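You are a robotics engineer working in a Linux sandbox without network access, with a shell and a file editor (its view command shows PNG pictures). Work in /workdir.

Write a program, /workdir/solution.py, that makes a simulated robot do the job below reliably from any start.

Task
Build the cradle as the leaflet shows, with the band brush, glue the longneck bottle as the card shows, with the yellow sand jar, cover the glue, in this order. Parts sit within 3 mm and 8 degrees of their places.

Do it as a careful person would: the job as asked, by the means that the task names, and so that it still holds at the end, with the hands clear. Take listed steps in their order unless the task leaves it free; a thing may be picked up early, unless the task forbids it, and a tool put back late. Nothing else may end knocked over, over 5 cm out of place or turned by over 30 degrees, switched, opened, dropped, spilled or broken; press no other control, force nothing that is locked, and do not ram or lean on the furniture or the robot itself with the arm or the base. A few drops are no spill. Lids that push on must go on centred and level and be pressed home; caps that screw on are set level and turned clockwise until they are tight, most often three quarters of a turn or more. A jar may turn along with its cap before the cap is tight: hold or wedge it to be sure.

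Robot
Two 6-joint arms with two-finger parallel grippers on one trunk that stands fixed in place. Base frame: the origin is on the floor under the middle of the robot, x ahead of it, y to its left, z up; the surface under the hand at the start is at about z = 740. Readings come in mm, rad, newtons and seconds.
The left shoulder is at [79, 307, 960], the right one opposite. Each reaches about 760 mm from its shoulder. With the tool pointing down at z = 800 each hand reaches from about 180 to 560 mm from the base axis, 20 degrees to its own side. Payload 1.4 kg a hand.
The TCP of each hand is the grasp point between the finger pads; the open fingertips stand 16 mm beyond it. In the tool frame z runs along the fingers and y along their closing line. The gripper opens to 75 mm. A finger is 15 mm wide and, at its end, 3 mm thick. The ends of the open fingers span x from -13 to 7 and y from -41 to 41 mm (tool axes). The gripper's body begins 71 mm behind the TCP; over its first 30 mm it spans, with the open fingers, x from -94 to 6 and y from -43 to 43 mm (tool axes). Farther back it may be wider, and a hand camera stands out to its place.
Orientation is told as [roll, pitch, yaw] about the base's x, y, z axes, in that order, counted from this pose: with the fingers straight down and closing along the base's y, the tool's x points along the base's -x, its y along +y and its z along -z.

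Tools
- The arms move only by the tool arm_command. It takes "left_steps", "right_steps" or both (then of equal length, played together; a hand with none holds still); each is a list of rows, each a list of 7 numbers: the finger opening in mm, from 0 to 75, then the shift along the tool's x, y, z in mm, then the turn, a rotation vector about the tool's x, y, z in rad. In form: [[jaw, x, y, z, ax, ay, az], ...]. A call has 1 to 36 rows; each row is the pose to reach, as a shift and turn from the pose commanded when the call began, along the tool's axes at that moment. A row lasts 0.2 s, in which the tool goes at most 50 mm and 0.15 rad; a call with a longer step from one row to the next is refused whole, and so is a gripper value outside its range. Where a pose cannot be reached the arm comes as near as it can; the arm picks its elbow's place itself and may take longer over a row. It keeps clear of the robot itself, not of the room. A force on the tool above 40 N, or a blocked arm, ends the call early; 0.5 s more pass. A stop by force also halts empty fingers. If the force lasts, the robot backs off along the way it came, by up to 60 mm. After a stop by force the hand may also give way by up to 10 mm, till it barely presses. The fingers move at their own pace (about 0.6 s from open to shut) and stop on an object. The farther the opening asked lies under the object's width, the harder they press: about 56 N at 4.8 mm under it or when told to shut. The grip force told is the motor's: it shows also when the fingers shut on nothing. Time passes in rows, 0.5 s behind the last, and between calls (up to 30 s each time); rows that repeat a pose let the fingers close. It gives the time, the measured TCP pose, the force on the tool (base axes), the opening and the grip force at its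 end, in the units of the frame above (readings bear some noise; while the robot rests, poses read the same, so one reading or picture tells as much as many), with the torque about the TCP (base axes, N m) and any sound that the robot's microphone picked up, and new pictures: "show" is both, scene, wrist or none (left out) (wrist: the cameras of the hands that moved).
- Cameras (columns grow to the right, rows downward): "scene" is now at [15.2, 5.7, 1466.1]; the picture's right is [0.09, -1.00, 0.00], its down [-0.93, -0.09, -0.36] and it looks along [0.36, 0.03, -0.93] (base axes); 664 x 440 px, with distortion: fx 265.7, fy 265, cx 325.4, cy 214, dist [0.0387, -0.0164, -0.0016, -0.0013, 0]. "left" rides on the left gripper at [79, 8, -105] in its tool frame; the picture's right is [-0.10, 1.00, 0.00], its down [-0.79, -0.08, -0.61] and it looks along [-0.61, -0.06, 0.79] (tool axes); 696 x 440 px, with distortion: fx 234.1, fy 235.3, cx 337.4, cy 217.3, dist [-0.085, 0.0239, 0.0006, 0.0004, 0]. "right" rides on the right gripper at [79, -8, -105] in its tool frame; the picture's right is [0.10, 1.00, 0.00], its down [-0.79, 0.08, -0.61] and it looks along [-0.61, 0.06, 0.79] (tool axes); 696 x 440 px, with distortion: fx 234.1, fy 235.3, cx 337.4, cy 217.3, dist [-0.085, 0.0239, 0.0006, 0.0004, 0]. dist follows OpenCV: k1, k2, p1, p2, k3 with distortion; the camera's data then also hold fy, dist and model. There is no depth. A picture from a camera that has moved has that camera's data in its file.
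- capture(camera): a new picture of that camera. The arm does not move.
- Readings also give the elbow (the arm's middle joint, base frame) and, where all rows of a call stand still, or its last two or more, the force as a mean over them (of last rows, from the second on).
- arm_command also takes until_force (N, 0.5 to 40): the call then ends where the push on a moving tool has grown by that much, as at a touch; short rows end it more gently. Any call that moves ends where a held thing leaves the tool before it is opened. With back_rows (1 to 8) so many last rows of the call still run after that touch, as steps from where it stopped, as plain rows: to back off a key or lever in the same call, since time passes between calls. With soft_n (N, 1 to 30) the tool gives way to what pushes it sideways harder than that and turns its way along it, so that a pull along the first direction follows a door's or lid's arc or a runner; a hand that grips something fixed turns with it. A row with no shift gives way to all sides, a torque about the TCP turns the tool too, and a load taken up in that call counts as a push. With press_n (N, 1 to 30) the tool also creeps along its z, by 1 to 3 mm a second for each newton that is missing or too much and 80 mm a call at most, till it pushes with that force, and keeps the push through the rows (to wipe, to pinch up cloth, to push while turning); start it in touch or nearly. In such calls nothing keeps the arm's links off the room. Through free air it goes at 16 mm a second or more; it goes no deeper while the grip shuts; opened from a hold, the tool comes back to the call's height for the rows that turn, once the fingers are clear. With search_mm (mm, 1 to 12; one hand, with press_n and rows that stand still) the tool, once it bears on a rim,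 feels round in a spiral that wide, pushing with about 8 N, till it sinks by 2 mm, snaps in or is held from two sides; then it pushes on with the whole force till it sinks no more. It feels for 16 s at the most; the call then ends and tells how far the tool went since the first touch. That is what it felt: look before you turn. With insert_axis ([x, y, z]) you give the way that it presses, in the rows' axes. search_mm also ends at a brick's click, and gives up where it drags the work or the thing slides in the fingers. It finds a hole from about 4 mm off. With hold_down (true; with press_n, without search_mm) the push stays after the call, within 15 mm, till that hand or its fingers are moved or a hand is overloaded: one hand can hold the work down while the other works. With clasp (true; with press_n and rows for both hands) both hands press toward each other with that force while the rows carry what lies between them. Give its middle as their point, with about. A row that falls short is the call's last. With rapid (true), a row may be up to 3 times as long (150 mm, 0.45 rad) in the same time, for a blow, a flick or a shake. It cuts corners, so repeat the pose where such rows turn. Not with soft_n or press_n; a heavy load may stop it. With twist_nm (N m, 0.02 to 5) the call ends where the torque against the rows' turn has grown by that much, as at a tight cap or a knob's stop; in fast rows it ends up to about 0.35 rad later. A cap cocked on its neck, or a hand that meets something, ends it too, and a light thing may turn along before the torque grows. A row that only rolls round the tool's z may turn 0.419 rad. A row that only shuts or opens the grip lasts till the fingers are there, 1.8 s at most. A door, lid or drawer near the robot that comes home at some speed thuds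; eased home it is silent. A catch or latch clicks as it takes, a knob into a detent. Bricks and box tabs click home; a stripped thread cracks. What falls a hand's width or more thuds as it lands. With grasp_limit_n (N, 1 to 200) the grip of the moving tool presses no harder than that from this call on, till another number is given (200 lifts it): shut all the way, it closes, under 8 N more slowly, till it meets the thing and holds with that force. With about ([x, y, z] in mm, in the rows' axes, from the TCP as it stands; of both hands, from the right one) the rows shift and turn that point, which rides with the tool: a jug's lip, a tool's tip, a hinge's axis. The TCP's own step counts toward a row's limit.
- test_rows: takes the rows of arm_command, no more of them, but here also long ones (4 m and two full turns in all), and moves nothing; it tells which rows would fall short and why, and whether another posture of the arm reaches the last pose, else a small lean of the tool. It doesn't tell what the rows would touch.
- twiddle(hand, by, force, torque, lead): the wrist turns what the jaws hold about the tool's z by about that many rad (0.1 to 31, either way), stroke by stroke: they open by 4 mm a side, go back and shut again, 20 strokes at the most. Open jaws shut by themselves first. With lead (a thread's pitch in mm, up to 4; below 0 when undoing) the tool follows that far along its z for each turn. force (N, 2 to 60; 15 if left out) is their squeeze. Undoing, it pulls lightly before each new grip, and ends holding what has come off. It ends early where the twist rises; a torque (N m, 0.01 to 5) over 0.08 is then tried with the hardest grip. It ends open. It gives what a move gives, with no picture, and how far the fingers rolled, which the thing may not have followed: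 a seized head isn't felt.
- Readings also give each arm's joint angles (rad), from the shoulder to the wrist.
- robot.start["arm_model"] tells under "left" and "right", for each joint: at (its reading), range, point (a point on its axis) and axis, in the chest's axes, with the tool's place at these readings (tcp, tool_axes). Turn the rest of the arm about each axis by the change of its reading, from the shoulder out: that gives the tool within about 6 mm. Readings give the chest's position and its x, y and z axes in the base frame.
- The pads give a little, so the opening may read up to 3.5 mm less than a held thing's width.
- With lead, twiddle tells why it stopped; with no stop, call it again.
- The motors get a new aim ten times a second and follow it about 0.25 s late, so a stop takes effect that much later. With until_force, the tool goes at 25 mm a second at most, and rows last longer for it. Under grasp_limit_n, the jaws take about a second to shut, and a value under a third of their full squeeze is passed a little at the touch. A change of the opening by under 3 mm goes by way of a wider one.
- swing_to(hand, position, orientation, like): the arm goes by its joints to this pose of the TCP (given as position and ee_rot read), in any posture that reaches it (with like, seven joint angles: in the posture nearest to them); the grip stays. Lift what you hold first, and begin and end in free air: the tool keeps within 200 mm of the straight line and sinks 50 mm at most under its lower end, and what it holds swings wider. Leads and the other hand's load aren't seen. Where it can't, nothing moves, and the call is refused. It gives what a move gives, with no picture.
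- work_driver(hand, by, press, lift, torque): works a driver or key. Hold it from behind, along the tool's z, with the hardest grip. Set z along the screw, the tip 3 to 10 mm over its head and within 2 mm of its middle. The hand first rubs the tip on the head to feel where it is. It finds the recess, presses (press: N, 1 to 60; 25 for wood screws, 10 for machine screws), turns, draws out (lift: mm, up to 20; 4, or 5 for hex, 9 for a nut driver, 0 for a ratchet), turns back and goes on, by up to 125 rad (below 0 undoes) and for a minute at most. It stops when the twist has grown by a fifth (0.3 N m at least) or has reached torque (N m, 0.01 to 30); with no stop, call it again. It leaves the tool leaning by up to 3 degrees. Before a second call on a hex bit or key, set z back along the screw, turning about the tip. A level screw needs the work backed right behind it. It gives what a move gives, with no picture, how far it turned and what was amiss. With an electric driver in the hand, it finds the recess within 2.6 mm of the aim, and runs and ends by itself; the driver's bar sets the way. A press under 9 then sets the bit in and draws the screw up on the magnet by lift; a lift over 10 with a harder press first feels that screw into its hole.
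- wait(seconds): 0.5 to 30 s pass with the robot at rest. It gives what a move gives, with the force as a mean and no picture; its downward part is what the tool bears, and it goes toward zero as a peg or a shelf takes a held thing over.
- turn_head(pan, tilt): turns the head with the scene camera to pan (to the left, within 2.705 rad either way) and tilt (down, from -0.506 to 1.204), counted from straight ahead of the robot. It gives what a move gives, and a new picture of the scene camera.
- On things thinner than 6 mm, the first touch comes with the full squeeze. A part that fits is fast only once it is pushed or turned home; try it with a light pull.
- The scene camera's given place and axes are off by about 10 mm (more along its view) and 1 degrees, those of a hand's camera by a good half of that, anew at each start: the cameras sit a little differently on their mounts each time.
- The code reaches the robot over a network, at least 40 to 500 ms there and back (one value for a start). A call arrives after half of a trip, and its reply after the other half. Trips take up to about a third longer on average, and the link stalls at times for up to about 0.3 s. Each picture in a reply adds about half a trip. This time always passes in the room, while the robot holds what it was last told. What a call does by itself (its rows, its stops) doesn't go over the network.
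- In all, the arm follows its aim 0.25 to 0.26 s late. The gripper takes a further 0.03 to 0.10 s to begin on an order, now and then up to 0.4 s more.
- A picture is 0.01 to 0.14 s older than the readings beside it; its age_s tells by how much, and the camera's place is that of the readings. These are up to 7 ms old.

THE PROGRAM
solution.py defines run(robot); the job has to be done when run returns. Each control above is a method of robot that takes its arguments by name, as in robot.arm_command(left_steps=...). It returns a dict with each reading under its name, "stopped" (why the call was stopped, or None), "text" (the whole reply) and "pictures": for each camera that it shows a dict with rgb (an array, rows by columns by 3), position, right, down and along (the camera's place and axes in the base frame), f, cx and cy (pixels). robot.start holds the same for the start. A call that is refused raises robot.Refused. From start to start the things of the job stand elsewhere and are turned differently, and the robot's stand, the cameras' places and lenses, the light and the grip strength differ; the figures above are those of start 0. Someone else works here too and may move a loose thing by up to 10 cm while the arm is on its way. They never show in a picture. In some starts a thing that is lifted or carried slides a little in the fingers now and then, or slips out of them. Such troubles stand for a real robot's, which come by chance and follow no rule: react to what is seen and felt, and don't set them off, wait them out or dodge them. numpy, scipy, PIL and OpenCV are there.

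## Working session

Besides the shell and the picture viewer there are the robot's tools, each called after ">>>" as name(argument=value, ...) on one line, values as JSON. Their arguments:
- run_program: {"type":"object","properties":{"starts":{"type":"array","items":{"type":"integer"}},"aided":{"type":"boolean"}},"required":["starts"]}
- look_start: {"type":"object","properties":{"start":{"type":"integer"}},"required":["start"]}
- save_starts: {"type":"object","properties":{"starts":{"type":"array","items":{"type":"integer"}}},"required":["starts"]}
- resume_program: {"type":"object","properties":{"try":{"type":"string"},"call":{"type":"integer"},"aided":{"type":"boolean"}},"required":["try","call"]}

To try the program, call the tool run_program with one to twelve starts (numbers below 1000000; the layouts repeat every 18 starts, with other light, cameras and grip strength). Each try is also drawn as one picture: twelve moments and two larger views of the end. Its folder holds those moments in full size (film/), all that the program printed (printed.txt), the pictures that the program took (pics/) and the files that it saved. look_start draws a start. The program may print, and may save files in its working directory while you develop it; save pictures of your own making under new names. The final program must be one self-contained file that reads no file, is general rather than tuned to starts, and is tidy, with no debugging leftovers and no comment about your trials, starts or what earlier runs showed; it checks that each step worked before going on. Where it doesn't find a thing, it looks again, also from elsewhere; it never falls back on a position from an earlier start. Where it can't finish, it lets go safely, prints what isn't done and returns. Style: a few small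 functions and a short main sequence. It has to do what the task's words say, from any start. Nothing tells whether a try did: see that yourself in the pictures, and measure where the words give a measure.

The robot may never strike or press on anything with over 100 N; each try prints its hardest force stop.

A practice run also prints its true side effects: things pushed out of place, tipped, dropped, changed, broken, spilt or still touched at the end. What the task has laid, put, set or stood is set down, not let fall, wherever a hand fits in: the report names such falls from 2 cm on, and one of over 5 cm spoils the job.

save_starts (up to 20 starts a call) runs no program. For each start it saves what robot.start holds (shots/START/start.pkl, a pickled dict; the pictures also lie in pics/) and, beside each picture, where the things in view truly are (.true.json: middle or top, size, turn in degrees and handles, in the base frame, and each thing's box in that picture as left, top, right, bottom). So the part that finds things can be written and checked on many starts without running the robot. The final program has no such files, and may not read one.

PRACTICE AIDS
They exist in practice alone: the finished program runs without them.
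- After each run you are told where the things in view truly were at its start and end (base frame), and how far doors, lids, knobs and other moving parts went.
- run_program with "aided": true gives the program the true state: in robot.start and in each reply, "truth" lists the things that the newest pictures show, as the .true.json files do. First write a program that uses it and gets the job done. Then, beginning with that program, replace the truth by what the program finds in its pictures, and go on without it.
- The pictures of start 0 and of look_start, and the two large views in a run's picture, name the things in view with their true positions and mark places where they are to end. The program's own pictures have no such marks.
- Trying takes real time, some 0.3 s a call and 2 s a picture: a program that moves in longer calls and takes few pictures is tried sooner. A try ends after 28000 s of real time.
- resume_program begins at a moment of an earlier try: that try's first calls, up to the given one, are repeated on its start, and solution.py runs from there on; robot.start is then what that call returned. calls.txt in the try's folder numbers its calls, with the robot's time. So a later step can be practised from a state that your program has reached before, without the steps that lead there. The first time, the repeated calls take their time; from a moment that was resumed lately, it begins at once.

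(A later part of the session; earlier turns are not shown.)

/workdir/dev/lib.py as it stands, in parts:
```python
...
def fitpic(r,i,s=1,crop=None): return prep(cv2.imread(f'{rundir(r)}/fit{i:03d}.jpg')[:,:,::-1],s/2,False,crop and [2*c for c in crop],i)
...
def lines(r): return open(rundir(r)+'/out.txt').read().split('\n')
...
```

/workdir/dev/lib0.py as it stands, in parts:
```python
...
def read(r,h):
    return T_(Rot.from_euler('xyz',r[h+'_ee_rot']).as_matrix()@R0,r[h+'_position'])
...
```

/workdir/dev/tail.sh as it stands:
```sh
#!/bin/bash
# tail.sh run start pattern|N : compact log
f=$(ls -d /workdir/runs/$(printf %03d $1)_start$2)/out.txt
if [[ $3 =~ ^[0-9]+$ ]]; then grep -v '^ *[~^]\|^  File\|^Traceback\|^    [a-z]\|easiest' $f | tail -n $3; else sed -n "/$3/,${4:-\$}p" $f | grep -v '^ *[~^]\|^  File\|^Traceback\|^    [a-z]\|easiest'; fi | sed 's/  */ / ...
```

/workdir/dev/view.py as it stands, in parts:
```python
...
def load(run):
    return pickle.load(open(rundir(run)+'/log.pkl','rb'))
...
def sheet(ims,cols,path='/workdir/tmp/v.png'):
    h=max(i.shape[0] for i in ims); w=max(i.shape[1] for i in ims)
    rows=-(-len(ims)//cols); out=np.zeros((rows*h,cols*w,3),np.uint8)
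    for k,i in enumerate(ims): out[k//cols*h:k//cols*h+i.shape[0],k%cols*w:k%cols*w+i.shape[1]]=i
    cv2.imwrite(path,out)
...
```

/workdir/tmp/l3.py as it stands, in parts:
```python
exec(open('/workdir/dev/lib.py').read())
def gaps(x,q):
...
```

>>> run_program(starts=[156,157,158,159,160,161,164,165,167,169,170,172], aided=true)

```text
start 156: the program ran to its end; ended at 1743 s after 748 calls; force stops 0; side effects: none; picture: runs/032_start156/film.png
truly, at the start (base frame, mm): cradle bed middle [495.0, 55.0, 748.0], turned -90.0 degrees; roller cheek middle [548.0, 465.0, 767.0], turned -92.0 degrees; roller cheek middle [546.0, 410.0, 767.0], turned -92.0 degrees; rubber roller middle [367.0, 439.0, 762.0], turned -53.0 degrees; rubber roller middle [422.0, 437.0, 762.0], turned -53.0 degrees; end stop middle [544.0, 355.0, 789.0], turned -92.0 degrees; neck fork middle [541.0, 295.0, 780.0], turned -92.0 degrees; catch pan middle [395.0, 308.0, 757.0], turned -92.0 degrees; sand guard middle [470.0, 435.0, 794.0], turned -92.0 degrees; longneck bottle middle [584.0, -256.0, 779.0], turned 108.0 degrees; crank cork middle [360.0, -66.0, 751.0], turned 151.0 degrees; band brush middle [510.0, -218.0, 765.0], turned 92.0 degrees; yellow sand jar middle [410.0, -163.0, 779.0], turned 38.0 degrees; cradle parts tray middle [469.0, 373.0, 761.0], turned -92.0 degrees; glue jar middle [398.0, -285.0, 787.0], turned 121.0 degrees
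truly, at the end (base frame, mm): cradle bed middle [430.0, 44.0, 748.0], turned 66.0 degrees; roller cheek middle [381.0, -63.0, 767.0], turned -114.0 degrees; roller cheek middle [420.0, 22.0, 767.0], turned -115.0 degrees; rubber roller middle [378.0, -12.0, 776.0], turned 155.0 degrees; rubber roller middle [423.0, -31.0, 776.0], turned 155.0 degrees; end stop middle [373.0, -80.0, 789.0], turned -114.0 degrees; neck fork middle [467.0, 125.0, 780.0], turned -115.0 degrees; catch pan middle [448.0, 81.0, 757.0], turned -114.0 degrees; sand guard middle [391.0, 108.0, 794.0], turned 65.0 degrees; longneck bottle middle [424.0, 30.0, 809.0], turned -25.0 degrees; crank cork middle [484.0, 154.0, 797.0], turned -25.0 degrees; band brush middle [508.0, -215.0, 765.0], turned 92.0 degrees; yellow sand jar middle [420.0, -390.0, 779.0], turned -177.0 degrees; glue jar middle [398.0, -285.0, 787.0], turned 121.0 degrees; cradle parts tray middle [469.0, 372.0, 761.0], turned -92.0 degrees

start 157: the program ran to its end; ended at 1226 s after 523 calls; force stops 1, the hardest at 40 N; side effects: glue jar tipped; glue jar was pushed out of place; picture: runs/032_start157/film.png
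truly, at the start (base frame, mm): cradle bed middle [494.0, -45.0, 748.0], turned -15.0 degrees; roller cheek middle [561.0, 387.0, 767.0], turned -89.0 degrees; roller cheek middle [562.0, 332.0, 767.0], turned -89.0 degrees; rubber roller middle [381.0, 350.0, 762.0], turned -50.0 degrees; rubber roller middle [436.0, 351.0, 762.0], turned -50.0 degrees; end stop middle [563.0, 277.0, 789.0], turned -89.0 degrees; neck fork middle [564.0, 217.0, 780.0], turned -89.0 degrees; catch pan middle [417.0, 221.0, 757.0], turned -89.0 degrees; sand guard middle [484.0, 352.0, 794.0], turned -89.0 degrees; longneck bottle middle [602.0, -308.0, 779.0], turned 104.0 degrees; crank cork middle [493.0, -481.0, 751.0], turned -114.0 degrees; band brush middle [530.0, -266.0, 765.0], turned 88.0 degrees; yellow sand jar middle [349.0, -212.0, 779.0], turned 61.0 degrees; glue jar middle [408.0, -314.0, 787.0], turned 62.0 degrees; cradle parts tray middle [488.0, 290.0, 761.0], turned -89.0 degrees; bottle and brush tray middle [574.0, -310.0, 761.0], turned -92.0 degrees
truly, at the end (base frame, mm): cradle bed middle [432.0, -35.0, 748.0], turned 57.0 degrees; roller cheek middle [368.0, -134.0, 767.0], turned -123.0 degrees; roller cheek middle [419.0, -55.0, 767.0], turned -123.0 degrees; rubber roller middle [372.0, -82.0, 776.0], turned -33.0 degrees; rubber roller middle [413.0, -109.0, 776.0], turned -33.0 degrees; end stop middle [356.0, -151.0, 789.0], turned -123.0 degrees; neck fork middle [481.0, 39.0, 780.0], turned -123.0 degrees; catch pan middle [455.0, 0.0, 757.0], turned -123.0 degrees; sand guard middle [403.0, 34.0, 794.0], turned 57.0 degrees; longneck bottle middle [422.0, -51.0, 809.0], turned -33.0 degrees; crank cork middle [507.0, 58.0, 812.0], turned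 -33.0 degrees; band brush middle [434.0, -297.0, 939.0], turned -150.0 degrees; yellow sand jar middle [349.0, -212.0, 779.0], turned 61.0 degrees; glue jar middle [387.0, -331.0, 772.0], turned 139.0 degrees; bottle and brush tray middle [571.0, -309.0, 761.0], turned -91.0 degrees; cradle parts tray middle [487.0, 290.0, 761.0], turned -89.0 degrees

start 158: the program ran to its end; ended at 1721 s after 799 calls; force stops 0; side effects: none; picture: runs/032_start158/film.png
truly, at the start (base frame, mm): cradle bed middle [486.0, -5.0, 748.0], turned -22.0 degrees; roller cheek middle [563.0, 380.0, 767.0], turned -85.0 degrees; roller cheek middle [568.0, 325.0, 767.0], turned -85.0 degrees; rubber roller middle [387.0, 332.0, 762.0], turned -46.0 degrees; rubber roller middle [442.0, 337.0, 762.0], turned -46.0 degrees; end stop middle [572.0, 270.0, 789.0], turned -85.0 degrees; neck fork middle [577.0, 210.0, 780.0], turned -85.0 degrees; catch pan middle [430.0, 205.0, 757.0], turned -85.0 degrees; sand guard middle [489.0, 341.0, 794.0], turned -85.0 degrees; longneck bottle middle [590.0, -288.0, 779.0], turned 105.0 degrees; crank cork middle [429.0, -460.0, 751.0], turned 96.0 degrees; band brush middle [518.0, -246.0, 765.0], turned 89.0 degrees; yellow sand jar middle [390.0, -270.0, 779.0], turned 152.0 degrees; glue jar middle [411.0, -370.0, 787.0], turned 87.0 degrees; cradle parts tray middle [496.0, 279.0, 761.0], turned -85.0 degrees
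truly, at the end (base frame, mm): cradle bed middle [439.0, -51.0, 748.0], turned 61.0 degrees; roller cheek middle [381.0, -153.0, 767.0], turned -119.0 degrees; roller cheek middle [427.0, -72.0, 767.0], turned -119.0 degrees; rubber roller middle [383.0, -100.0, 776.0], turned -29.0 degrees; rubber roller middle [426.0, -124.0, 776.0], turned 151.0 degrees; end stop middle [372.0, -169.0, 789.0], turned -120.0 degrees; neck fork middle [482.0, 27.0, 780.0], turned -119.0 degrees; catch pan middle [460.0, -14.0, 757.0], turned -119.0 degrees; sand guard middle [405.0, 17.0, 794.0], turned 61.0 degrees; longneck bottle middle [431.0, -64.0, 809.0], turned -29.0 degrees; crank cork middle [489.0, 61.0, 815.0], turned 151.0 degrees; band brush middle [518.0, -244.0, 765.0], turned 88.0 degrees; yellow sand jar middle [416.0, -488.0, 779.0], turned -30.0 degrees; glue jar middle [411.0, -370.0, 787.0], turned 87.0 degrees; cradle parts tray middle [497.0, 279.0, 761.0], turned -85.0 degrees; bottle and brush tray middle [563.0, -290.0, 761.0], turned -91.0 degrees

start 159: the program ran to its end; ended at 2107 s after 892 calls; force stops 0; side effects: none; picture: runs/032_start159/film.png
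truly, at the start (base frame, mm): cradle bed middle [495.0, -95.0, 748.0], turned -90.0 degrees; roller cheek middle [561.0, 317.0, 767.0], turned -91.0 degrees; roller cheek middle [559.0, 262.0, 767.0], turned -91.0 degrees; rubber roller middle [380.0, 288.0, 762.0], turned -52.0 degrees; rubber roller middle [435.0, 287.0, 762.0], turned -52.0 degrees; end stop middle [558.0, 207.0, 789.0], turned -91.0 degrees; neck fork middle [557.0, 148.0, 780.0], turned -91.0 degrees; catch pan middle [410.0, 158.0, 757.0], turned -91.0 degrees; sand guard middle [483.0, 286.0, 794.0], turned -91.0 degrees; longneck bottle middle [597.0, -417.0, 779.0], turned 106.0 degrees; crank cork middle [652.0, -200.0, 751.0], turned -24.0 degrees; band brush middle [525.0, -376.0, 765.0], turned 89.0 degrees; yellow sand jar middle [339.0, -96.0, 779.0], turned -5.0 degrees; cradle parts tray middle [484.0, 224.0, 761.0], turned -91.0 degrees; glue jar middle [372.0, -491.0, 787.0], turned 56.0 degrees
truly, at the end (base frame, mm): cradle bed middle [422.0, -86.0, 748.0], turned 58.0 degrees; roller cheek middle [359.0, -186.0, 767.0], turned -122.0 degrees; roller cheek middle [409.0, -107.0, 767.0], turned -122.0 degrees; rubber roller middle [363.0, -134.0, 776.0], turned -32.0 degrees; end stop middle [349.0, -202.0, 789.0], turned -122.0 degrees; neck fork middle [470.0, -11.0, 780.0], turned -122.0 degrees; catch pan middle [445.0, -51.0, 757.0], turned 57.0 degrees; sand guard middle [392.0, -17.0, 794.0], turned -123.0 degrees; longneck bottle middle [414.0, -100.0, 809.0], turned 148.0 degrees; crank cork middle [482.0, 19.0, 798.0], turned 148.0 degrees; band brush middle [525.0, -373.0, 765.0], turned 90.0 degrees; yellow sand jar middle [417.0, -390.0, 779.0], turned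 -62.0 degrees; bottle and brush tray middle [569.0, -419.0, 761.0], turned -90.0 degrees; glue jar middle [372.0, -491.0, 787.0], turned 56.0 degrees; next band card middle [857.0, -434.0, 847.0], turned -87.0 degrees; cradle parts tray middle [485.0, 229.0, 761.0], turned -91.0 degrees

start 160: the program ran to its end; ended at 260 s after 98 calls; force stops 0; side effects: none; picture: runs/032_start160/film.png
truly, at the start (base frame, mm): cradle bed middle [321.0, 59.0, 748.0], turned -172.0 degrees; roller cheek middle [400.0, 443.0, 767.0], turned -89.0 degrees; roller cheek middle [400.0, 388.0, 767.0], turned -89.0 degrees; rubber roller middle [220.0, 408.0, 762.0], turned -53.0 degrees; rubber roller middle [275.0, 409.0, 762.0], turned -53.0 degrees; end stop middle [401.0, 333.0, 789.0], turned -89.0 degrees; neck fork middle [401.0, 273.0, 780.0], turned -89.0 degrees; catch pan middle [247.0, 292.0, 757.0], turned 110.0 degrees; sand guard middle [323.0, 409.0, 794.0], turned -89.0 degrees; longneck bottle middle [445.0, -243.0, 779.0], turned 106.0 degrees; crank cork middle [312.0, -428.0, 751.0], turned 94.0 degrees; band brush middle [372.0, -203.0, 765.0], turned 90.0 degrees; yellow sand jar middle [276.0, -169.0, 779.0], turned 71.0 degrees; cradle parts tray middle [325.0, 347.0, 761.0], turned -89.0 degrees; glue jar middle [223.0, -299.0, 787.0], turned 75.0 degrees; bottle cradle leaflet middle [646.0, 113.0, 873.0], turned -91.0 degrees
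truly, at the end (base frame, mm): cradle bed middle [282.0, 3.0, 748.0], turned -172.0 degrees; roller cheek middle [400.0, 443.0, 767.0], turned -89.0 degrees; roller cheek middle [400.0, 388.0, 767.0], turned -89.0 degrees; rubber roller middle [220.0, 408.0, 762.0], turned -53.0 degrees; rubber roller middle [275.0, 409.0, 762.0], turned -53.0 degrees; end stop middle [401.0, 333.0, 789.0], turned -89.0 degrees; neck fork middle [401.0, 273.0, 780.0], turned -89.0 degrees; catch pan middle [247.0, 292.0, 757.0], turned 110.0 degrees; sand guard middle [323.0, 409.0, 794.0], turned -89.0 degrees; longneck bottle middle [445.0, -243.0, 779.0], turned 106.0 degrees; crank cork middle [312.0, -428.0, 751.0], turned 94.0 degrees; band brush middle [372.0, -203.0, 765.0], turned 90.0 degrees; yellow sand jar middle [276.0, -169.0, 779.0], turned 71.0 degrees; cradle parts tray middle [325.0, 347.0, 761.0], turned -89.0 degrees; bottle and brush tray middle [417.0, -245.0, 761.0], turned -90.0 degrees; glue jar middle [223.0, -299.0, 787.0], turned 75.0 degrees

start 161: the program ran to its end; ended at 1558 s after 683 calls; force stops 0; side effects: none; picture: runs/032_start161/film.png
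truly, at the start (base frame, mm): cradle bed middle [395.0, 55.0, 748.0], turned -90.0 degrees; roller cheek middle [444.0, 484.0, 767.0], turned -89.0 degrees; roller cheek middle [445.0, 429.0, 767.0], turned -89.0 degrees; rubber roller middle [264.0, 446.0, 762.0], turned -50.0 degrees; rubber roller middle [319.0, 448.0, 762.0], turned -50.0 degrees; end stop middle [446.0, 374.0, 789.0], turned -89.0 degrees; neck fork middle [448.0, 314.0, 780.0], turned -89.0 degrees; catch pan middle [301.0, 317.0, 757.0], turned -89.0 degrees; sand guard middle [367.0, 449.0, 794.0], turned -89.0 degrees; longneck bottle middle [493.0, -253.0, 779.0], turned 111.0 degrees; crank cork middle [367.0, -203.0, 752.0], turned -38.0 degrees; band brush middle [420.0, -212.0, 765.0], turned 90.0 degrees; yellow sand jar middle [276.0, -247.0, 779.0], turned -137.0 degrees; cradle parts tray middle [371.0, 387.0, 761.0], turned -89.0 degrees; glue jar middle [277.0, -344.0, 787.0], turned 104.0 degrees; bottle and brush tray middle [465.0, -255.0, 761.0], turned -90.0 degrees
truly, at the end (base frame, mm): cradle bed middle [367.0, 57.0, 748.0], turned 62.0 degrees; roller cheek middle [312.0, -47.0, 767.0], turned -118.0 degrees; roller cheek middle [356.0, 36.0, 767.0], turned -118.0 degrees; rubber roller middle [312.0, 5.0, 776.0], turned 152.0 degrees; rubber roller middle [355.0, -18.0, 776.0], turned 152.0 degrees; end stop middle [303.0, -63.0, 789.0], turned -119.0 degrees; neck fork middle [409.0, 136.0, 780.0], turned -118.0 degrees; catch pan middle [387.0, 94.0, 757.0], turned 62.0 degrees; sand guard middle [330.0, 125.0, 794.0], turned 62.0 degrees; longneck bottle middle [360.0, 44.0, 809.0], turned -28.0 degrees; crank cork middle [424.0, 166.0, 797.0], turned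 153.0 degrees; band brush middle [420.0, -208.0, 765.0], turned 90.0 degrees; yellow sand jar middle [275.0, -251.0, 779.0], turned -141.0 degrees; glue jar middle [277.0, -344.0, 787.0], turned 104.0 degrees; cradle parts tray middle [371.0, 387.0, 761.0], turned -89.0 degrees; bottle and brush tray middle [465.0, -255.0, 761.0], turned -90.0 degrees

start 164: the program ran to its end; ended at 1709 s after 763 calls; force stops 0; side effects: none; picture: runs/032_start164/film.png
truly, at the start (base frame, mm): cradle bed middle [395.0, 55.0, 748.0], turned -90.0 degrees; roller cheek middle [468.0, 466.0, 767.0], turned -93.0 degrees; roller cheek middle [465.0, 411.0, 767.0], turned -93.0 degrees; rubber roller middle [287.0, 442.0, 762.0], turned -92.0 degrees; rubber roller middle [342.0, 439.0, 762.0], turned -92.0 degrees; end stop middle [463.0, 357.0, 789.0], turned -93.0 degrees; neck fork middle [460.0, 297.0, 780.0], turned -93.0 degrees; catch pan middle [575.0, 359.0, 751.0], turned 1.0 degrees; sand guard middle [390.0, 437.0, 794.0], turned -93.0 degrees; longneck bottle middle [493.0, -253.0, 779.0], turned 106.0 degrees; crank cork middle [342.0, -397.0, 751.0], turned 113.0 degrees; band brush middle [420.0, -212.0, 765.0], turned 90.0 degrees; yellow sand jar middle [255.0, 152.0, 779.0], turned 11.0 degrees; cradle parts tray middle [389.0, 375.0, 761.0], turned -93.0 degrees; glue jar middle [313.0, -310.0, 787.0], turned 95.0 degrees; bottle and brush tray middle [465.0, -255.0, 761.0], turned -90.0 degrees
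truly, at the end (base frame, mm): cradle bed middle [362.0, -19.0, 748.0], turned 43.0 degrees; roller cheek middle [277.0, -100.0, 767.0], turned -136.0 degrees; roller cheek middle [344.0, -36.0, 767.0], turned -136.0 degrees; rubber roller middle [293.0, -51.0, 776.0], turned -46.0 degrees; rubber roller middle [327.0, -86.0, 776.0], turned -46.0 degrees; end stop middle [262.0, -114.0, 789.0], turned -137.0 degrees; neck fork middle [427.0, 42.0, 780.0], turned -137.0 degrees; catch pan middle [392.0, 10.0, 757.0], turned 44.0 degrees; sand guard middle [348.0, 57.0, 794.0], turned -137.0 degrees; longneck bottle middle [349.0, -31.0, 809.0], turned -46.0 degrees; crank cork middle [442.0, 70.0, 815.0], turned 134.0 degrees; band brush middle [420.0, -208.0, 765.0], turned 90.0 degrees; yellow sand jar middle [322.0, -432.0, 779.0], turned -15.0 degrees; glue jar middle [313.0, -310.0, 787.0], turned 95.0 degrees; cradle parts tray middle [389.0, 375.0, 761.0], turned -93.0 degrees; bottle and brush tray middle [464.0, -255.0, 761.0], turned -90.0 degrees

start 165: the program ran to its end; ended at 1437 s after 671 calls; force stops 0; side effects: cradle crank is still touched; picture: runs/032_start165/film.png
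truly, at the start (base frame, mm): cradle bed middle [345.0, 55.0, 748.0], turned -90.0 degrees; roller cheek middle [409.0, 476.0, 767.0], turned -90.0 degrees; roller cheek middle [409.0, 421.0, 767.0], turned -90.0 degrees; rubber roller middle [229.0, 441.0, 762.0], turned -85.0 degrees; rubber roller middle [284.0, 442.0, 762.0], turned -85.0 degrees; end stop middle [410.0, 366.0, 789.0], turned -90.0 degrees; neck fork middle [410.0, 306.0, 780.0], turned -90.0 degrees; catch pan middle [210.0, 132.0, 751.0], turned -19.0 degrees; sand guard middle [332.0, 442.0, 794.0], turned -90.0 degrees; longneck bottle middle [442.0, -252.0, 779.0], turned 115.0 degrees; crank cork middle [330.0, -379.0, 756.0], turned 10.0 degrees; band brush middle [367.0, -216.0, 765.0], turned 94.0 degrees; yellow sand jar middle [279.0, -207.0, 779.0], turned 163.0 degrees; cradle parts tray middle [335.0, 380.0, 761.0], turned -90.0 degrees; bottle and brush tray middle [414.0, -255.0, 761.0], turned -86.0 degrees; glue jar middle [231.0, -332.0, 787.0], turned 67.0 degrees
truly, at the end (base frame, mm): cradle bed middle [328.0, 55.0, 748.0], turned 65.0 degrees; roller cheek middle [279.0, -53.0, 767.0], turned -115.0 degrees; roller cheek middle [318.0, 33.0, 767.0], turned -115.0 degrees; rubber roller middle [277.0, 0.0, 776.0], turned -25.0 degrees; rubber roller middle [321.0, -20.0, 776.0], turned 155.0 degrees; end stop middle [271.0, -69.0, 789.0], turned -115.0 degrees; neck fork middle [365.0, 136.0, 780.0], turned -115.0 degrees; catch pan middle [346.0, 93.0, 757.0], turned 65.0 degrees; sand guard middle [290.0, 119.0, 794.0], turned 65.0 degrees; longneck bottle middle [323.0, 41.0, 809.0], turned 155.0 degrees; crank cork middle [388.0, 162.0, 800.0], turned -25.0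 degrees; band brush middle [368.0, -212.0, 765.0], turned 94.0 degrees; yellow sand jar middle [317.0, 142.0, 896.0], turned -4.0 degrees; cradle parts tray middle [335.0, 380.0, 761.0], turned -89.0 degrees; bottle cradle leaflet middle [646.0, 92.0, 873.0], turned -82.0 degrees; bottle and brush tray middle [415.0, -255.0, 761.0], turned -86.0 degrees

start 167: the program ran to its end; ended at 1583 s after 777 calls; force stops 0; side effects: cradle crank is still touched; picture: runs/032_start167/film.png
truly, at the start (base frame, mm): cradle bed middle [387.0, 42.0, 748.0], turned 87.0 degrees; roller cheek middle [489.0, 447.0, 767.0], turned -87.0 degrees; roller cheek middle [492.0, 392.0, 767.0], turned -87.0 degrees; rubber roller middle [311.0, 406.0, 762.0], turned -48.0 degrees; rubber roller middle [366.0, 408.0, 762.0], turned -48.0 degrees; end stop middle [494.0, 337.0, 789.0], turned -87.0 degrees; neck fork middle [497.0, 277.0, 780.0], turned -87.0 degrees; catch pan middle [350.0, 278.0, 757.0], turned -87.0 degrees; sand guard middle [414.0, 411.0, 794.0], turned -87.0 degrees; longneck bottle middle [543.0, -253.0, 779.0], turned 106.0 degrees; crank cork middle [355.0, -425.0, 751.0], turned 106.0 degrees; band brush middle [470.0, -213.0, 765.0], turned 90.0 degrees; yellow sand jar middle [387.0, -176.0, 779.0], turned 75.0 degrees; glue jar middle [315.0, -280.0, 787.0], turned 110.0 degrees; cradle parts tray middle [418.0, 349.0, 761.0], turned -87.0 degrees; bottle and brush tray middle [515.0, -255.0, 761.0], turned -90.0 degrees
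truly, at the end (base frame, mm): cradle bed middle [386.0, 17.0, 748.0], turned 53.0 degrees; roller cheek middle [316.0, -77.0, 767.0], turned -127.0 degrees; roller cheek middle [371.0, -2.0, 767.0], turned -127.0 degrees; rubber roller middle [324.0, -25.0, 776.0], turned 143.0 degrees; rubber roller middle [363.0, -54.0, 776.0], turned 143.0 degrees; end stop middle [304.0, -92.0, 789.0], turned -127.0 degrees; neck fork middle [439.0, 89.0, 781.0], turned -127.0 degrees; catch pan middle [411.0, 51.0, 757.0], turned 54.0 degrees; sand guard middle [359.0, 90.0, 794.0], turned 53.0 degrees; longneck bottle middle [378.0, 7.0, 809.0], turned -37.0 degrees; crank cork middle [456.0, 120.0, 820.0], turned 143.0 degrees; band brush middle [470.0, -208.0, 765.0], turned 90.0 degrees; yellow sand jar middle [449.0, 25.0, 904.0], turned 80.0 degrees; cradle parts tray middle [418.0, 349.0, 761.0], turned -87.0 degrees; bottle cradle leaflet middle [757.0, 84.0, 873.0], turned -75.0 degrees; bottle and brush tray middle [515.0, -255.0, 761.0], turned -90.0 degrees

start 169: the program ran to its end; ended at 1559 s after 718 calls; force stops 0; side effects: none; picture: runs/032_start169/film.png
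truly, at the start (base frame, mm): cradle bed middle [495.0, 5.0, 748.0], turned -90.0 degrees; roller cheek middle [570.0, 426.0, 767.0], turned -87.0 degrees; roller cheek middle [572.0, 372.0, 767.0], turned -87.0 degrees; rubber roller middle [391.0, 385.0, 762.0], turned -64.0 degrees; rubber roller middle [446.0, 388.0, 762.0], turned -64.0 degrees; end stop middle [574.0, 317.0, 789.0], turned -87.0 degrees; neck fork middle [577.0, 257.0, 780.0], turned -87.0 degrees; catch pan middle [460.0, 265.0, 757.0], turned -102.0 degrees; sand guard middle [494.0, 390.0, 794.0], turned -87.0 degrees; longneck bottle middle [580.0, -327.0, 779.0], turned 106.0 degrees; crank cork middle [618.0, -130.0, 751.0], turned 62.0 degrees; band brush middle [507.0, -287.0, 765.0], turned 90.0 degrees; yellow sand jar middle [360.0, -198.0, 779.0], turned -64.0 degrees; glue jar middle [389.0, -383.0, 787.0], turned 62.0 degrees; cradle parts tray middle [499.0, 328.0, 761.0], turned -87.0 degrees; bottle and brush tray middle [552.0, -329.0, 761.0], turned -90.0 degrees
truly, at the end (base frame, mm): cradle bed middle [439.0, 2.0, 748.0], turned 58.0 degrees; roller cheek middle [378.0, -98.0, 767.0], turned -122.0 degrees; roller cheek middle [427.0, -18.0, 767.0], turned -122.0 degrees; rubber roller middle [381.0, -46.0, 776.0], turned 148.0 degrees; rubber roller middle [423.0, -71.0, 776.0], turned 148.0 degrees; end stop middle [368.0, -114.0, 789.0], turned -122.0 degrees; neck fork middle [486.0, 78.0, 780.0], turned -122.0 degrees; catch pan middle [461.0, 39.0, 757.0], turned -122.0 degrees; sand guard middle [409.0, 71.0, 794.0], turned 59.0 degrees; longneck bottle middle [432.0, -11.0, 809.0], turned 149.0 degrees; crank cork middle [514.0, 99.0, 805.0], turned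 -32.0 degrees; band brush middle [506.0, -284.0, 765.0], turned 90.0 degrees; yellow sand jar middle [363.0, -199.0, 779.0], turned -63.0 degrees; glue jar middle [389.0, -383.0, 787.0], turned 62.0 degrees; cradle parts tray middle [499.0, 328.0, 761.0], turned -87.0 degrees; bottle and brush tray middle [552.0, -329.0, 761.0], turned -90.0 degrees

start 170: the program ran to its end; ended at 1787 s after 846 calls; force stops 0; side effects: none; picture: runs/032_start170/film.png
truly, at the start (base frame, mm): cradle bed middle [480.0, -145.0, 748.0], turned -70.0 degrees; roller cheek middle [494.0, 281.0, 767.0], turned -91.0 degrees; roller cheek middle [492.0, 226.0, 767.0], turned -91.0 degrees; rubber roller middle [313.0, 252.0, 762.0], turned -52.0 degrees; rubber roller middle [368.0, 251.0, 762.0], turned -52.0 degrees; end stop middle [491.0, 172.0, 789.0], turned -91.0 degrees; neck fork middle [490.0, 112.0, 780.0], turned -91.0 degrees; catch pan middle [343.0, 121.0, 757.0], turned -91.0 degrees; sand guard middle [416.0, 250.0, 794.0], turned -91.0 degrees; longneck bottle middle [543.0, -453.0, 779.0], turned 106.0 degrees; crank cork middle [324.0, -432.0, 751.0], turned 11.0 degrees; band brush middle [470.0, -412.0, 765.0], turned 90.0 degrees; yellow sand jar middle [313.0, -168.0, 779.0], turned -53.0 degrees; cradle parts tray middle [417.0, 188.0, 761.0], turned -91.0 degrees; glue jar middle [369.0, -522.0, 787.0], turned 96.0 degrees; bottle and brush tray middle [515.0, -455.0, 761.0], turned -90.0 degrees
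truly, at the end (base frame, mm): cradle bed middle [399.0, -116.0, 748.0], turned 62.0 degrees; roller cheek middle [343.0, -220.0, 767.0], turned -118.0 degrees; roller cheek middle [387.0, -137.0, 767.0], turned -118.0 degrees; rubber roller middle [343.0, -168.0, 776.0], turned 152.0 degrees; end stop middle [334.0, -237.0, 789.0], turned -118.0 degrees; neck fork middle [441.0, -37.0, 780.0], turned -118.0 degrees; catch pan middle [419.0, -79.0, 757.0], turned -118.0 degrees; sand guard middle [364.0, -50.0, 794.0], turned -119.0 degrees; longneck bottle middle [391.0, -130.0, 809.0], turned -28.0 degrees; crank cork middle [460.0, -11.0, 798.0], turned -28.0 degrees; band brush middle [471.0, -409.0, 765.0], turned 90.0 degrees; yellow sand jar middle [355.0, -335.0, 779.0], turned 131.0 degrees; glue jar middle [378.0, -519.0, 787.0], turned 96.0 degrees; cradle parts tray middle [417.0, 195.0, 761.0], turned -90.0 degrees; bottle and brush tray middle [515.0, -455.0, 761.0], turned -90.0 degrees

start 172: the program ran to its end; ended at 1617 s after 766 calls; force stops 0; side effects: none; picture: runs/032_start172/film.png
truly, at the start (base frame, mm): cradle bed middle [480.0, 117.0, 748.0], turned -176.0 degrees; roller cheek middle [541.0, 472.0, 767.0], turned -90.0 degrees; roller cheek middle [541.0, 417.0, 767.0], turned -90.0 degrees; rubber roller middle [361.0, 439.0, 762.0], turned -71.0 degrees; rubber roller middle [416.0, 439.0, 762.0], turned -71.0 degrees; end stop middle [541.0, 362.0, 789.0], turned -90.0 degrees; neck fork middle [541.0, 302.0, 780.0], turned -90.0 degrees; catch pan middle [434.0, 313.0, 757.0], turned 11.0 degrees; sand guard middle [464.0, 439.0, 794.0], turned -90.0 degrees; longneck bottle middle [586.0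, -255.0, 779.0], turned 109.0 degrees; crank cork middle [481.0, -364.0, 766.0], turned 97.0 degrees; band brush middle [513.0, -213.0, 765.0], turned 89.0 degrees; yellow sand jar middle [347.0, -18.0, 779.0], turned 16.0 degrees; cradle parts tray middle [466.0, 377.0, 761.0], turned -90.0 degrees; glue jar middle [411.0, -293.0, 787.0], turned 82.0 degrees
truly, at the end (base frame, mm): cradle bed middle [428.0, 52.0, 748.0], turned 61.0 degrees; roller cheek middle [372.0, -52.0, 767.0], turned -119.0 degrees; roller cheek middle [417.0, 30.0, 767.0], turned -119.0 degrees; rubber roller middle [373.0, 1.0, 776.0], turned -29.0 degrees; rubber roller middle [416.0, -22.0, 776.0], turned 150.0 degrees; end stop middle [362.0, -68.0, 789.0], turned -119.0 degrees; neck fork middle [471.0, 130.0, 780.0], turned -119.0 degrees; catch pan middle [448.0, 89.0, 757.0], turned 61.0 degrees; sand guard middle [394.0, 118.0, 794.0], turned 61.0 degrees; longneck bottle middle [421.0, 38.0, 809.0], turned -29.0 degrees; crank cork middle [477.0, 164.0, 811.0], turned 151.0 degrees; band brush middle [514.0, -211.0, 765.0], turned 90.0 degrees; yellow sand jar middle [378.0, -174.0, 779.0], turned 174.0 degrees; glue jar middle [411.0, -293.0, 787.0], turned 82.0 degrees; cradle parts tray middle [466.0, 377.0, 761.0], turned -90.0 degrees
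```

```bash
cd /workdir; cp -r src tmp/src_bak4; for s in 156 157 158 159 160 161 164 165 167 169 170 172; do echo "## $s $(grep '^END' runs/032_start$s/out.txt)"; grep -A1 "^Trouble\|Error" runs/032_start$s/out.txt | grep -v '^--' | paste - - | sed "s/'//g; s/  */ /g; s/:[0-9]\{3,4\}//g" | cut -c1-190; done
```

```text
## 156 END calls 748 t 1742.9 cpu 132 wall 70
Trouble: the roller is not where it should be	 at [set_part] call 174
## 157 END calls 523 t 1225.2 cpu 109 wall 43
Trouble: the bed is not where it should be	 at [set_bed, move_bed, fetch, pick_up, grasp] call 41
Trouble: stopped in row 1 (left hand): the held thing left the tool; the commanded pose is now the measured one	 at [set_part, bring, travel, follow] call 139
Trouble: a place is out of the left arms reach	 at [glue_band, glue_part, hold_knob, travel] call 474
Trouble: the right arm fell short	 at [glue_band, glue_part, dip, slide, follow] call 484
Trouble: the right arm fell short	 at [glue_band, glue_part, dip, slide, follow] call 493
Trouble: the glue jar is not where it should be	 at [glue_band, glue_part, dip] call 523
## 158 END calls 799 t 1721.2 cpu 162 wall 91
Trouble: the crank had to be laid down for a better grip	 at [set_crank, plug_in, fetch] call 345
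Trouble: the crank had to be laid down for a better grip	 at [set_crank, plug_in, fetch] call 372
Trouble: the crank had to be laid down for a better grip	 at [set_crank, plug_in, fetch] call 397
Trouble: stopped in row 8 (right hand): the held thing left the tool; the commanded pose is now the measured one	 at [pour_sand, pick_jar, take, slide, follow] call 658
## 159 END calls 892 t 2106.9 cpu 199 wall 100
Trouble: the crank is not to be found	 at [survey, find] call 56
Trouble: the roller is not where it should be	 at [set_part] call 260
Trouble: the fork did not go home	 at [set_part] call 388
Trouble: the glue jar is not where it should be	 at [glue_band, glue_part, dip] call 674
Trouble: the glue jar is not to be found	 at [find] call 724
## 160 END calls 98 t 259.7 cpu 56 wall 7
Trouble: the bed is not where it should be	 at [set_bed, move_bed, fetch, pick_up, grasp] call 33
Trouble: no room to turn the bed	 at [set_bed, move_bed, bed_way] call 54
Trouble: no room to turn the bed	 at [set_bed, move_bed, bed_way] call 75
Trouble: no room to turn the bed	 at [set_bed, move_bed, bed_way] call 98
## 161 END calls 683 t 1558.1 cpu 113 wall 83
Trouble: the roller did not go home	 at [set_part] call 160
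Trouble: stopped in row 33 (right hand): the arm was blocked (arm near the robots body); the commanded pose is now the measured one	 at [pour_sand, pick_jar, grasp, approach, travel, follow]
## 164 END calls 763 t 1708.8 cpu 161 wall 72
Trouble: the roller did not go home	 at [set_part] call 165
Trouble: the fork did not go home	 at [set_part] call 281
Trouble: the fork did not go home	 at [set_part] call 306
## 165 END calls 671 t 1436.9 cpu 120 wall 68
Trouble: the right arm fell short	 at [pour_sand, slide, follow] call 599
Trouble: found no way to pour the sand	 at [pour_sand, easiest] call 609
Trouble: found no way to pour the sand	 at [pour_sand, easiest] call 615
Trouble: the right arm fell short	 at [pour_sand, slide, follow] call 671
## 167 END calls 777 t 1583.4 cpu 122 wall 87
Trouble: the cheek did not go home	 at [set_part] call 100
Trouble: the bottle is not where it should be	 at [set_part] call 345
Trouble: a place is out of the right arms reach	 at [pour_sand, slide, <genexpr>, straight] call 724
Trouble: found no way to pour the sand	 at [pour_sand, easiest] call 734
Trouble: found no way to pour the sand	 at [pour_sand, easiest] call 740
Trouble: a place is out of the right arms reach	 at [pour_sand, slide, <genexpr>, straight] call 777
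## 169 END calls 718 t 1559.0 cpu 139 wall 78
Trouble: the pan is not where it should be	 at [set_part, fetch, pick_up, grasp] call 176
Trouble: the crank had to be laid down for a better grip	 at [set_crank, plug_in, fetch] call 353
## 170 END calls 846 t 1786.8 cpu 172 wall 95
Trouble: the roller did not go home	 at [set_part] call 170
Trouble: the pan did not go home	 at [set_part] call 260
Trouble: the bottle is not where it should be	 at [set_part] call 404
Trouble: the bottle did not go home	 at [set_part] call 446
Trouble: the crank had to be laid down for a better grip	 at [set_crank, plug_in, fetch] call 492
## 172 END calls 766 t 1616.8 cpu 133 wall 70
Trouble: the guard is not where it should be	 at [set_part] call 294
Trouble: the guard is not where it should be	 at [set_part, fetch, pick_up, grasp] call 314
```

```bash
cd /workdir && dev/tail.sh 32 157 "= glue_band" | grep -v "agreement\|stroke\|follow" | awk '/\[46[0-9]\]/{f=1} f' | cut -c1-150 | head -60; cat dev/view.py | cut -c1-200 | head -30
```

```text
 [460] arm_command {'stops so far': '1, the hardest at 40 N'}
 [461] arm_command {'stops so far': '1, the hardest at 40 N'}
 [462] arm_command {'stops so far': '1, the hardest at 40 N'}
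 [463] arm_command {'stops so far': '1, the hardest at 40 N'}
 [464] arm_command {'stops so far': '1, the hardest at 40 N'}
 [465] arm_command {'stops so far': '1, the hardest at 40 N'}
 [466] arm_command {'stops so far': '1, the hardest at 40 N'}
 [467] arm_command {'stops so far': '1, the hardest at 40 N'}
 [468] arm_command {'stops so far': '1, the hardest at 40 N'}
 fit387 [468] glue jar 1 0.44 [1.3 -1.8 1.9 0 0 0.1] T [-0.4 -4.8 0 ]
 fit388 [468] glue jar 1 0.39 [1.6 -1.7 0.8 0 0 0 ] T [-1 -5.9 0 ]
 fit389 [468] glue jar 1 0.39 [1.6 -1.7 0.8 0 0 0.2] T [-1.1 -5.9 0 ]
 [469] arm_command {'stops so far': '1, the hardest at 40 N'}
 [470] arm_command {'stops so far': '1, the hardest at 40 N'}
 [471] arm_command {'stops so far': '1, the hardest at 40 N'}
 [472] arm_command {'stops so far': '1, the hardest at 40 N'}
 [473] arm_command {'stops so far': '1, the hardest at 40 N'}
 [474] arm_command {'stops so far': '1, the hardest at 40 N'}
 fit390 [474] bed+cheek 11 0.76 [0.8 -0.5 0.3 0 0 -0.1] T [1.4 -2.2 0 ]
 fit391 [474] bed+cheek 11 0.64 [0 -1 0.6 -0.1 0 0.1] T [1.3 -2.2 0 ]
 fit392 [474] bed+cheek 11 0.78 [1.4 -0.4 -0.2 0 0 -0.3] T [0.5 -3 0 ]
 fit393 [474] bed+cheek 11 0.64 [-1 -0.7 0.6 0 0 0.4] T [0.5 -2.4 0 ]
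 fit394 [474] brush 1 0.69 [0.3 0 0.7 0 0.3 -0.1] T [2.7 -2.1 -2.4]
 fit395 [474] brush 1 0.76 [-0.2 0.2 -0.7 0 -0.1 0 ] T [2.1 -2.2 -1.9]
 fit396 [474] brush 1 0.73 [1.1 0 -1.2 0 5.2 -0.1] T [0.6 -2.4 -2.7]
 fit397 [474] brush 1 0.50 [-1.2 0.3 -0.1 0 -3 -0.3] T [1.2 -2.5 -1.5]
 bristles 1
Trouble: a place is out of the left arm's reach
 at ['glue_band:1918', 'glue_part:1902', 'hold_knob:1788', 'travel:885'] call 474
 [475] arm_command {'stops so far': '1, the hardest at 40 N'}
 [476] swing_to {'stops so far': '1, the hardest at 40 N'}
 [477] arm_command {'stops so far': '1, the hardest at 40 N'}
 [478] arm_command {'stops so far': '1, the hardest at 40 N'}
 [479] arm_command {'stops so far': '1, the hardest at 40 N'}
 fit398 [479] brush 1 0.69 [0.4 0 0.3 0 1.1 0 ] T [1.5 -1.5 -1.8]
 fit399 [479] brush 1 0.81 [1.7 0.1 -2.3 0 8.9 0.5] T [-1.4 -2 -2.5]
 [480] swing_to {'stops so far': '1, the hardest at 40 N'}
 [481] arm_command {'stops so far': '1, the hardest at 40 N'}
 [482] arm_command {'stops so far': '1, the hardest at 40 N'}
 [483] arm_command {'stops so far': '1, the hardest at 40 N'}
 fit400 [483] glue jar 1 0.37 [1.7 -3.7 2.7 -0.1 0 -0.1] T [-1.6 -5.9 0 ]
 fit401 [483] glue jar 1 0.49 [5.1 -8 0.2 0 0 0.1] T [-6.8 -11.4 0 ]
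 fit402 [483] glue jar 1 0.49 [5.2 -8 0.2 0 0 0 ] T [-6.8 -11.4 0 ]
 [484] arm_command {'stops so far': '1, the hardest at 40 N'}
Trouble: the right arm fell short
 [485] arm_command {'stops so far': '1, the hardest at 40 N'}
 [486] swing_to {'stops so far': '1, the hardest at 40 N'}
 [487] arm_command {'stops so far': '1, the hardest at 40 N'}
 [488] arm_command {'stops so far': '1, the hardest at 40 N'}
 [489] arm_command {'stops so far': '1, the hardest at 40 N'}
 fit403 [489] brush 1 0.73 [0.2 0 0.3 0.1 0.3 0.2] T [-1.7 -4.4 -2.2]
 fit404 [489] brush 1 0.70 [-1.6 -0.1 0.8 -0.2 -6.7 -0.3] T [-0.7 -3.5 -0.9]
 [490] swing_to {'stops so far': '1, the hardest at 40 N'}
 [491] arm_command {'stops so far': '1, the hardest at 40 N'}
 [492] arm_command {'stops so far': '1, the hardest at 40 N'}
 fit405 [492] glue jar 1 0.49 [-0.7 1.5 -0.5 0 0 0 ] T [-6 -10.8 0 ]
 fit406 [492] glue jar 1 0.47 [-1.4 1.6 -0.4 0 0 0 ] T [-5.6 -9.8 0 ]
 fit407 [492] glue jar 1 0.48 [-1.5 1.6 -0.3 0 0 -0.1] T [-5.6 -9.7 0 ]
 [493] arm_command {'stops so far': '1, the hardest at 40 N'}
Trouble: the right arm fell short
import pickle, numpy as np, cv2, sys, glob
import os
if os.path.exists("/workdir/tmp/v.png"): os.remove("/workdir/tmp/v.png")
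def rundir(run):
    a=str(run).split(":"); return sorted(glob.glob(f"/workdir/runs/{int(a[0]):03d}_*"+("t"+a[1] if len(a)>1 else "")))[0]
def load(run):
    return pickle.load(open(rundir(run)+'/log.pkl','rb'))
def pics(run):
    return [(c,p,r) for r in load(run) for c,p in r.get('pictures',{}).items()]
def sheet(ims,cols,path='/workdir/tmp/v.png'):
    h=max(i.shape[0] for i in ims); w=max(i.shape[1] for i in ims)
    rows=-(-len(ims)//cols); out=np.zeros((rows*h,cols*w,3),np.uint8)
    for k,i in enumerate(ims): out[k//cols*h:k//cols*h+i.shape[0],k%cols*w:k%cols*w+i.shape[1]]=i
    cv2.imwrite(path,out)
def prep(rgb,s=1,flip=True,crop=None,label=None):
    im=rgb[:,:,::-1]
    if flip: im=im[::-1,::-1]
    if crop: im=im[crop[1]:crop[3],crop[0]:crop[2]]
    im=cv2.resize(np.ascontiguousarray(im),None,fx=s,fy=s,interpolation=cv2.INTER_CUBIC if s>1 else cv2.INTER_AREA)
    if label is not None: cv2.putText(im,str(label),(5,20),0,.7,(0,255,255),2)
    return im
if __name__=='__main__':
    P=pics(sys.argv[1]); idx=eval(sys.argv[2]); s=float(sys.argv[3]); cols=int(sys.argv[4]); crop=eval(sys.argv[5]) if len(sys.argv)>5 else None
    print(len(P))
    sheet([prep(P[i][1]['rgb'],s,P[i][0]!='scene',crop,i) for i in idx],cols)
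COL=[(255,0,0),(0,150,0),(0,0,255),(0,160,200),(200,0,200),(160,160,0),(0,0,0)]
def plot(series,title='',w=420,h=280,line=True):
    im=np.full((h,w,3),255,np.uint8)
    X=np.concatenate([np.asarray(s[0],float) for s in series]); Y=np.concatenate([np.asarray(s[1],float) for s in series])
    x0,x1,y0,y1=np.nanmin(X),np.nanmax(X)+1e-9,np.nanmin(Y),np.nanmax(Y)+1e-9
```

```bash
cd /workdir && sed -i "s/\\\\|easiest'/\\\\|easiest\\\\|stops so far.: .[0-9], the hardest at [0-9]* N.}/g; s/N\.} \$f/N.}' \$f/; s/N\.}; fi/N.}'; fi/" dev/tail.sh; cat dev/tail.sh | tail -1 | cut -c1-330; grep -n "stopped'\|heard" runs/032_start157/out.txt | cut -c1-260; dev/tail.sh 32 157 "= glue_band" | grep "glue jar\|grip\|^ crank\|Trouble" | cut -c1-130; grep "dip the" runs/032_start157/out.txt; cat > tmp/l4.py <<'EOF'
exec(open('/workdir/dev/lib.py').read())
L={x['n']:x for x in load('32:157')}
for n in (469,484,493):
    x=L[n]; print(n,x['before'].round(2).tolist(),x['aims'][-1].round(2).tolist(),x['motors'].round(2).tolist(),x['text'][:150].replace('\n','|'))
sheet([fitpic('32:157',i) for i in (387,402)]+[fitpic('32:159',int(l.split()[0][3:])) for l in lines('32:159') if '] glue jar' in l and '[674' in l][:1],2)
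EOF
python3 tmp/l4.py
```

```text
if [[ $3 =~ ^[0-9]+$ ]]; then grep -v '^ *[~^]\|^  File\|^Traceback\|^    [a-z]\|easiest\|stops so far.: .[0-9], the hardest at [0-9]* N.}' $f | tail -n $3; else sed -n "/$3/,${4:-\$}p" $f | grep -v '^ *[~^]\|^  File\|^Traceback\|^    [a-z]\|easiest\|stops so far.: .[0-9], the hardest at [0-9]* N.}'; fi | sed 's/  */ /g; s/\[ /[
172:   [40 t=127] arm_command {'stopped': 'stopped in row 1 (left hand): the force on the tool passed its limit at 40 N (the readings are from after the stop); the commanded pose is now the measured one', 'stops so far': '1, the hardest at 40 N', 'stopped in r
459:   [138 t=349] arm_command {'stopped': 'stopped in row 1 (left hand): the held thing left the tool; the commanded pose is now the measured one', 'stops so far': '1, the hardest at 40 N', 'stopped in row 1 (left hand)': 'the held thing left the tool; the co
1059:   [408 t=967] arm_command {'heard': 'snap', 'stops so far': '1, the hardest at 40 N'}
 grip right brush 7.6 [-4.73 0 2.72] [-0.42 0 -0.91] [-0.91 0 0.42]
 fit364 [430] glue jar 1 0.58 [-0.8 -4.2 2.7 -0.1 0 -0.4] T [0.1 -4.2 0 ]
 fit365 [430] glue jar 1 0.50 [-0.6 -4.8 1.7 0 0 -0.4] T [-2.3 -4.5 0 ]
 fit366 [430] glue jar 1 0.52 [-0.5 -4.8 1.7 0 0 -0.3] T [-2.2 -4.5 0 ]
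 crank [-3.19 0.36 -0.14 -119.64 0.16 0.05] [array([-18 , 0.2, 0 ]), array([118.6, -6.6, -11 ])]
 crank [-3.26 0.48 -0.02 -120.12 0.11 0.06] [array([-18 , 0.2, 0 ]), array([118.6, -6.6, -11 ])]
 crank [-0.82 0.43 -0.1 -166.82 0.25 0.01] [array([-15.8, 0.5, 0 ]), array([121.1, -12.1, -3 ])]
 fit387 [468] glue jar 1 0.44 [1.3 -1.8 1.9 0 0 0.1] T [-0.4 -4.8 0 ]
 fit388 [468] glue jar 1 0.39 [1.6 -1.7 0.8 0 0 0 ] T [-1 -5.9 0 ]
 fit389 [468] glue jar 1 0.39 [1.6 -1.7 0.8 0 0 0.2] T [-1.1 -5.9 0 ]
Trouble: a place is out of the left arm's reach
 fit400 [483] glue jar 1 0.37 [1.7 -3.7 2.7 -0.1 0 -0.1] T [-1.6 -5.9 0 ]
 fit401 [483] glue jar 1 0.49 [5.1 -8 0.2 0 0 0.1] T [-6.8 -11.4 0 ]
 fit402 [483] glue jar 1 0.49 [5.2 -8 0.2 0 0 0 ] T [-6.8 -11.4 0 ]
Trouble: the right arm fell short
 fit405 [492] glue jar 1 0.49 [-0.7 1.5 -0.5 0 0 0 ] T [-6 -10.8 0 ]
 fit406 [492] glue jar 1 0.47 [-1.4 1.6 -0.4 0 0 0 ] T [-5.6 -9.8 0 ]
 fit407 [492] glue jar 1 0.48 [-1.5 1.6 -0.3 0 0 -0.1] T [-5.6 -9.7 0 ]
Trouble: the right arm fell short
 grip right brush 7.6 [-4.73 0 2.72] [-0.42 0 -0.91] [-0.91 0 0.42]
 fit420 [523] glue jar 1 0.11 FAIL [0 0 0 0 0 0.] T [-26.8 -28 -15 ]
 fit421 [523] glue jar 1 0.17 FAIL [0 0 0 0 0 0.] T [-26.8 -28 -15 ]
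 fit422 [523] glue jar 1 0.16 FAIL [0 0 0 0 0 0.] T [-26.8 -28 -15 ]
Trouble: the glue jar is not where it should be
  easiest dip the brush 1.0
  easiest dip the brush 1.0
  easiest dip the brush 1.04
  easiest dip the brush 1.04
  easiest dip the brush 1.0
469 [-0.12, 0.13, 0.36, -0.89, 0.43, 0.7] [-0.22, 0.16, 0.74, -1.47, 0.67, 0.69] [-0.21, 0.14, 0.72, -1.45, 0.65, 0.68] time_s: 1106.2|left_position: [514.8, 102.9, 842.1]|left_ee_rot: [-1.114, 0.237, 0.604]|left_wrist_force: [2.3, -0.3, -2.4]|left_wrist_torque: [0.03, 
484 [-0.18, 0.07, 0.5, -1.07, 0.57, 0.69] [-0.26, 0.18, 0.85, -1.75, 0.79, 0.61] [-0.24, 0.14, 0.81, -1.86, 0.84, 0.6] time_s: 1145.9|left_position: [232.0, 394.1, 978.3]|left_ee_rot: [0.011, -0.032, 0.038]|left_wrist_force: [1.6, 0.8, 1.0]|left_wrist_torque: [0.02, -0
493 [-0.15, 0.08, 0.49, -1.1, 0.55, 0.66] [-0.26, 0.18, 0.86, -1.77, 0.8, 0.6] [-0.25, 0.14, 0.82, -1.87, 0.84, 0.6] time_s: 1163.4|left_position: [232.5, 393.8, 978.0]|left_ee_rot: [0.01, -0.034, 0.039]|left_wrist_force: [0.2, -0.2, -0.7]|left_wrist_torque: [0.01, 0
```

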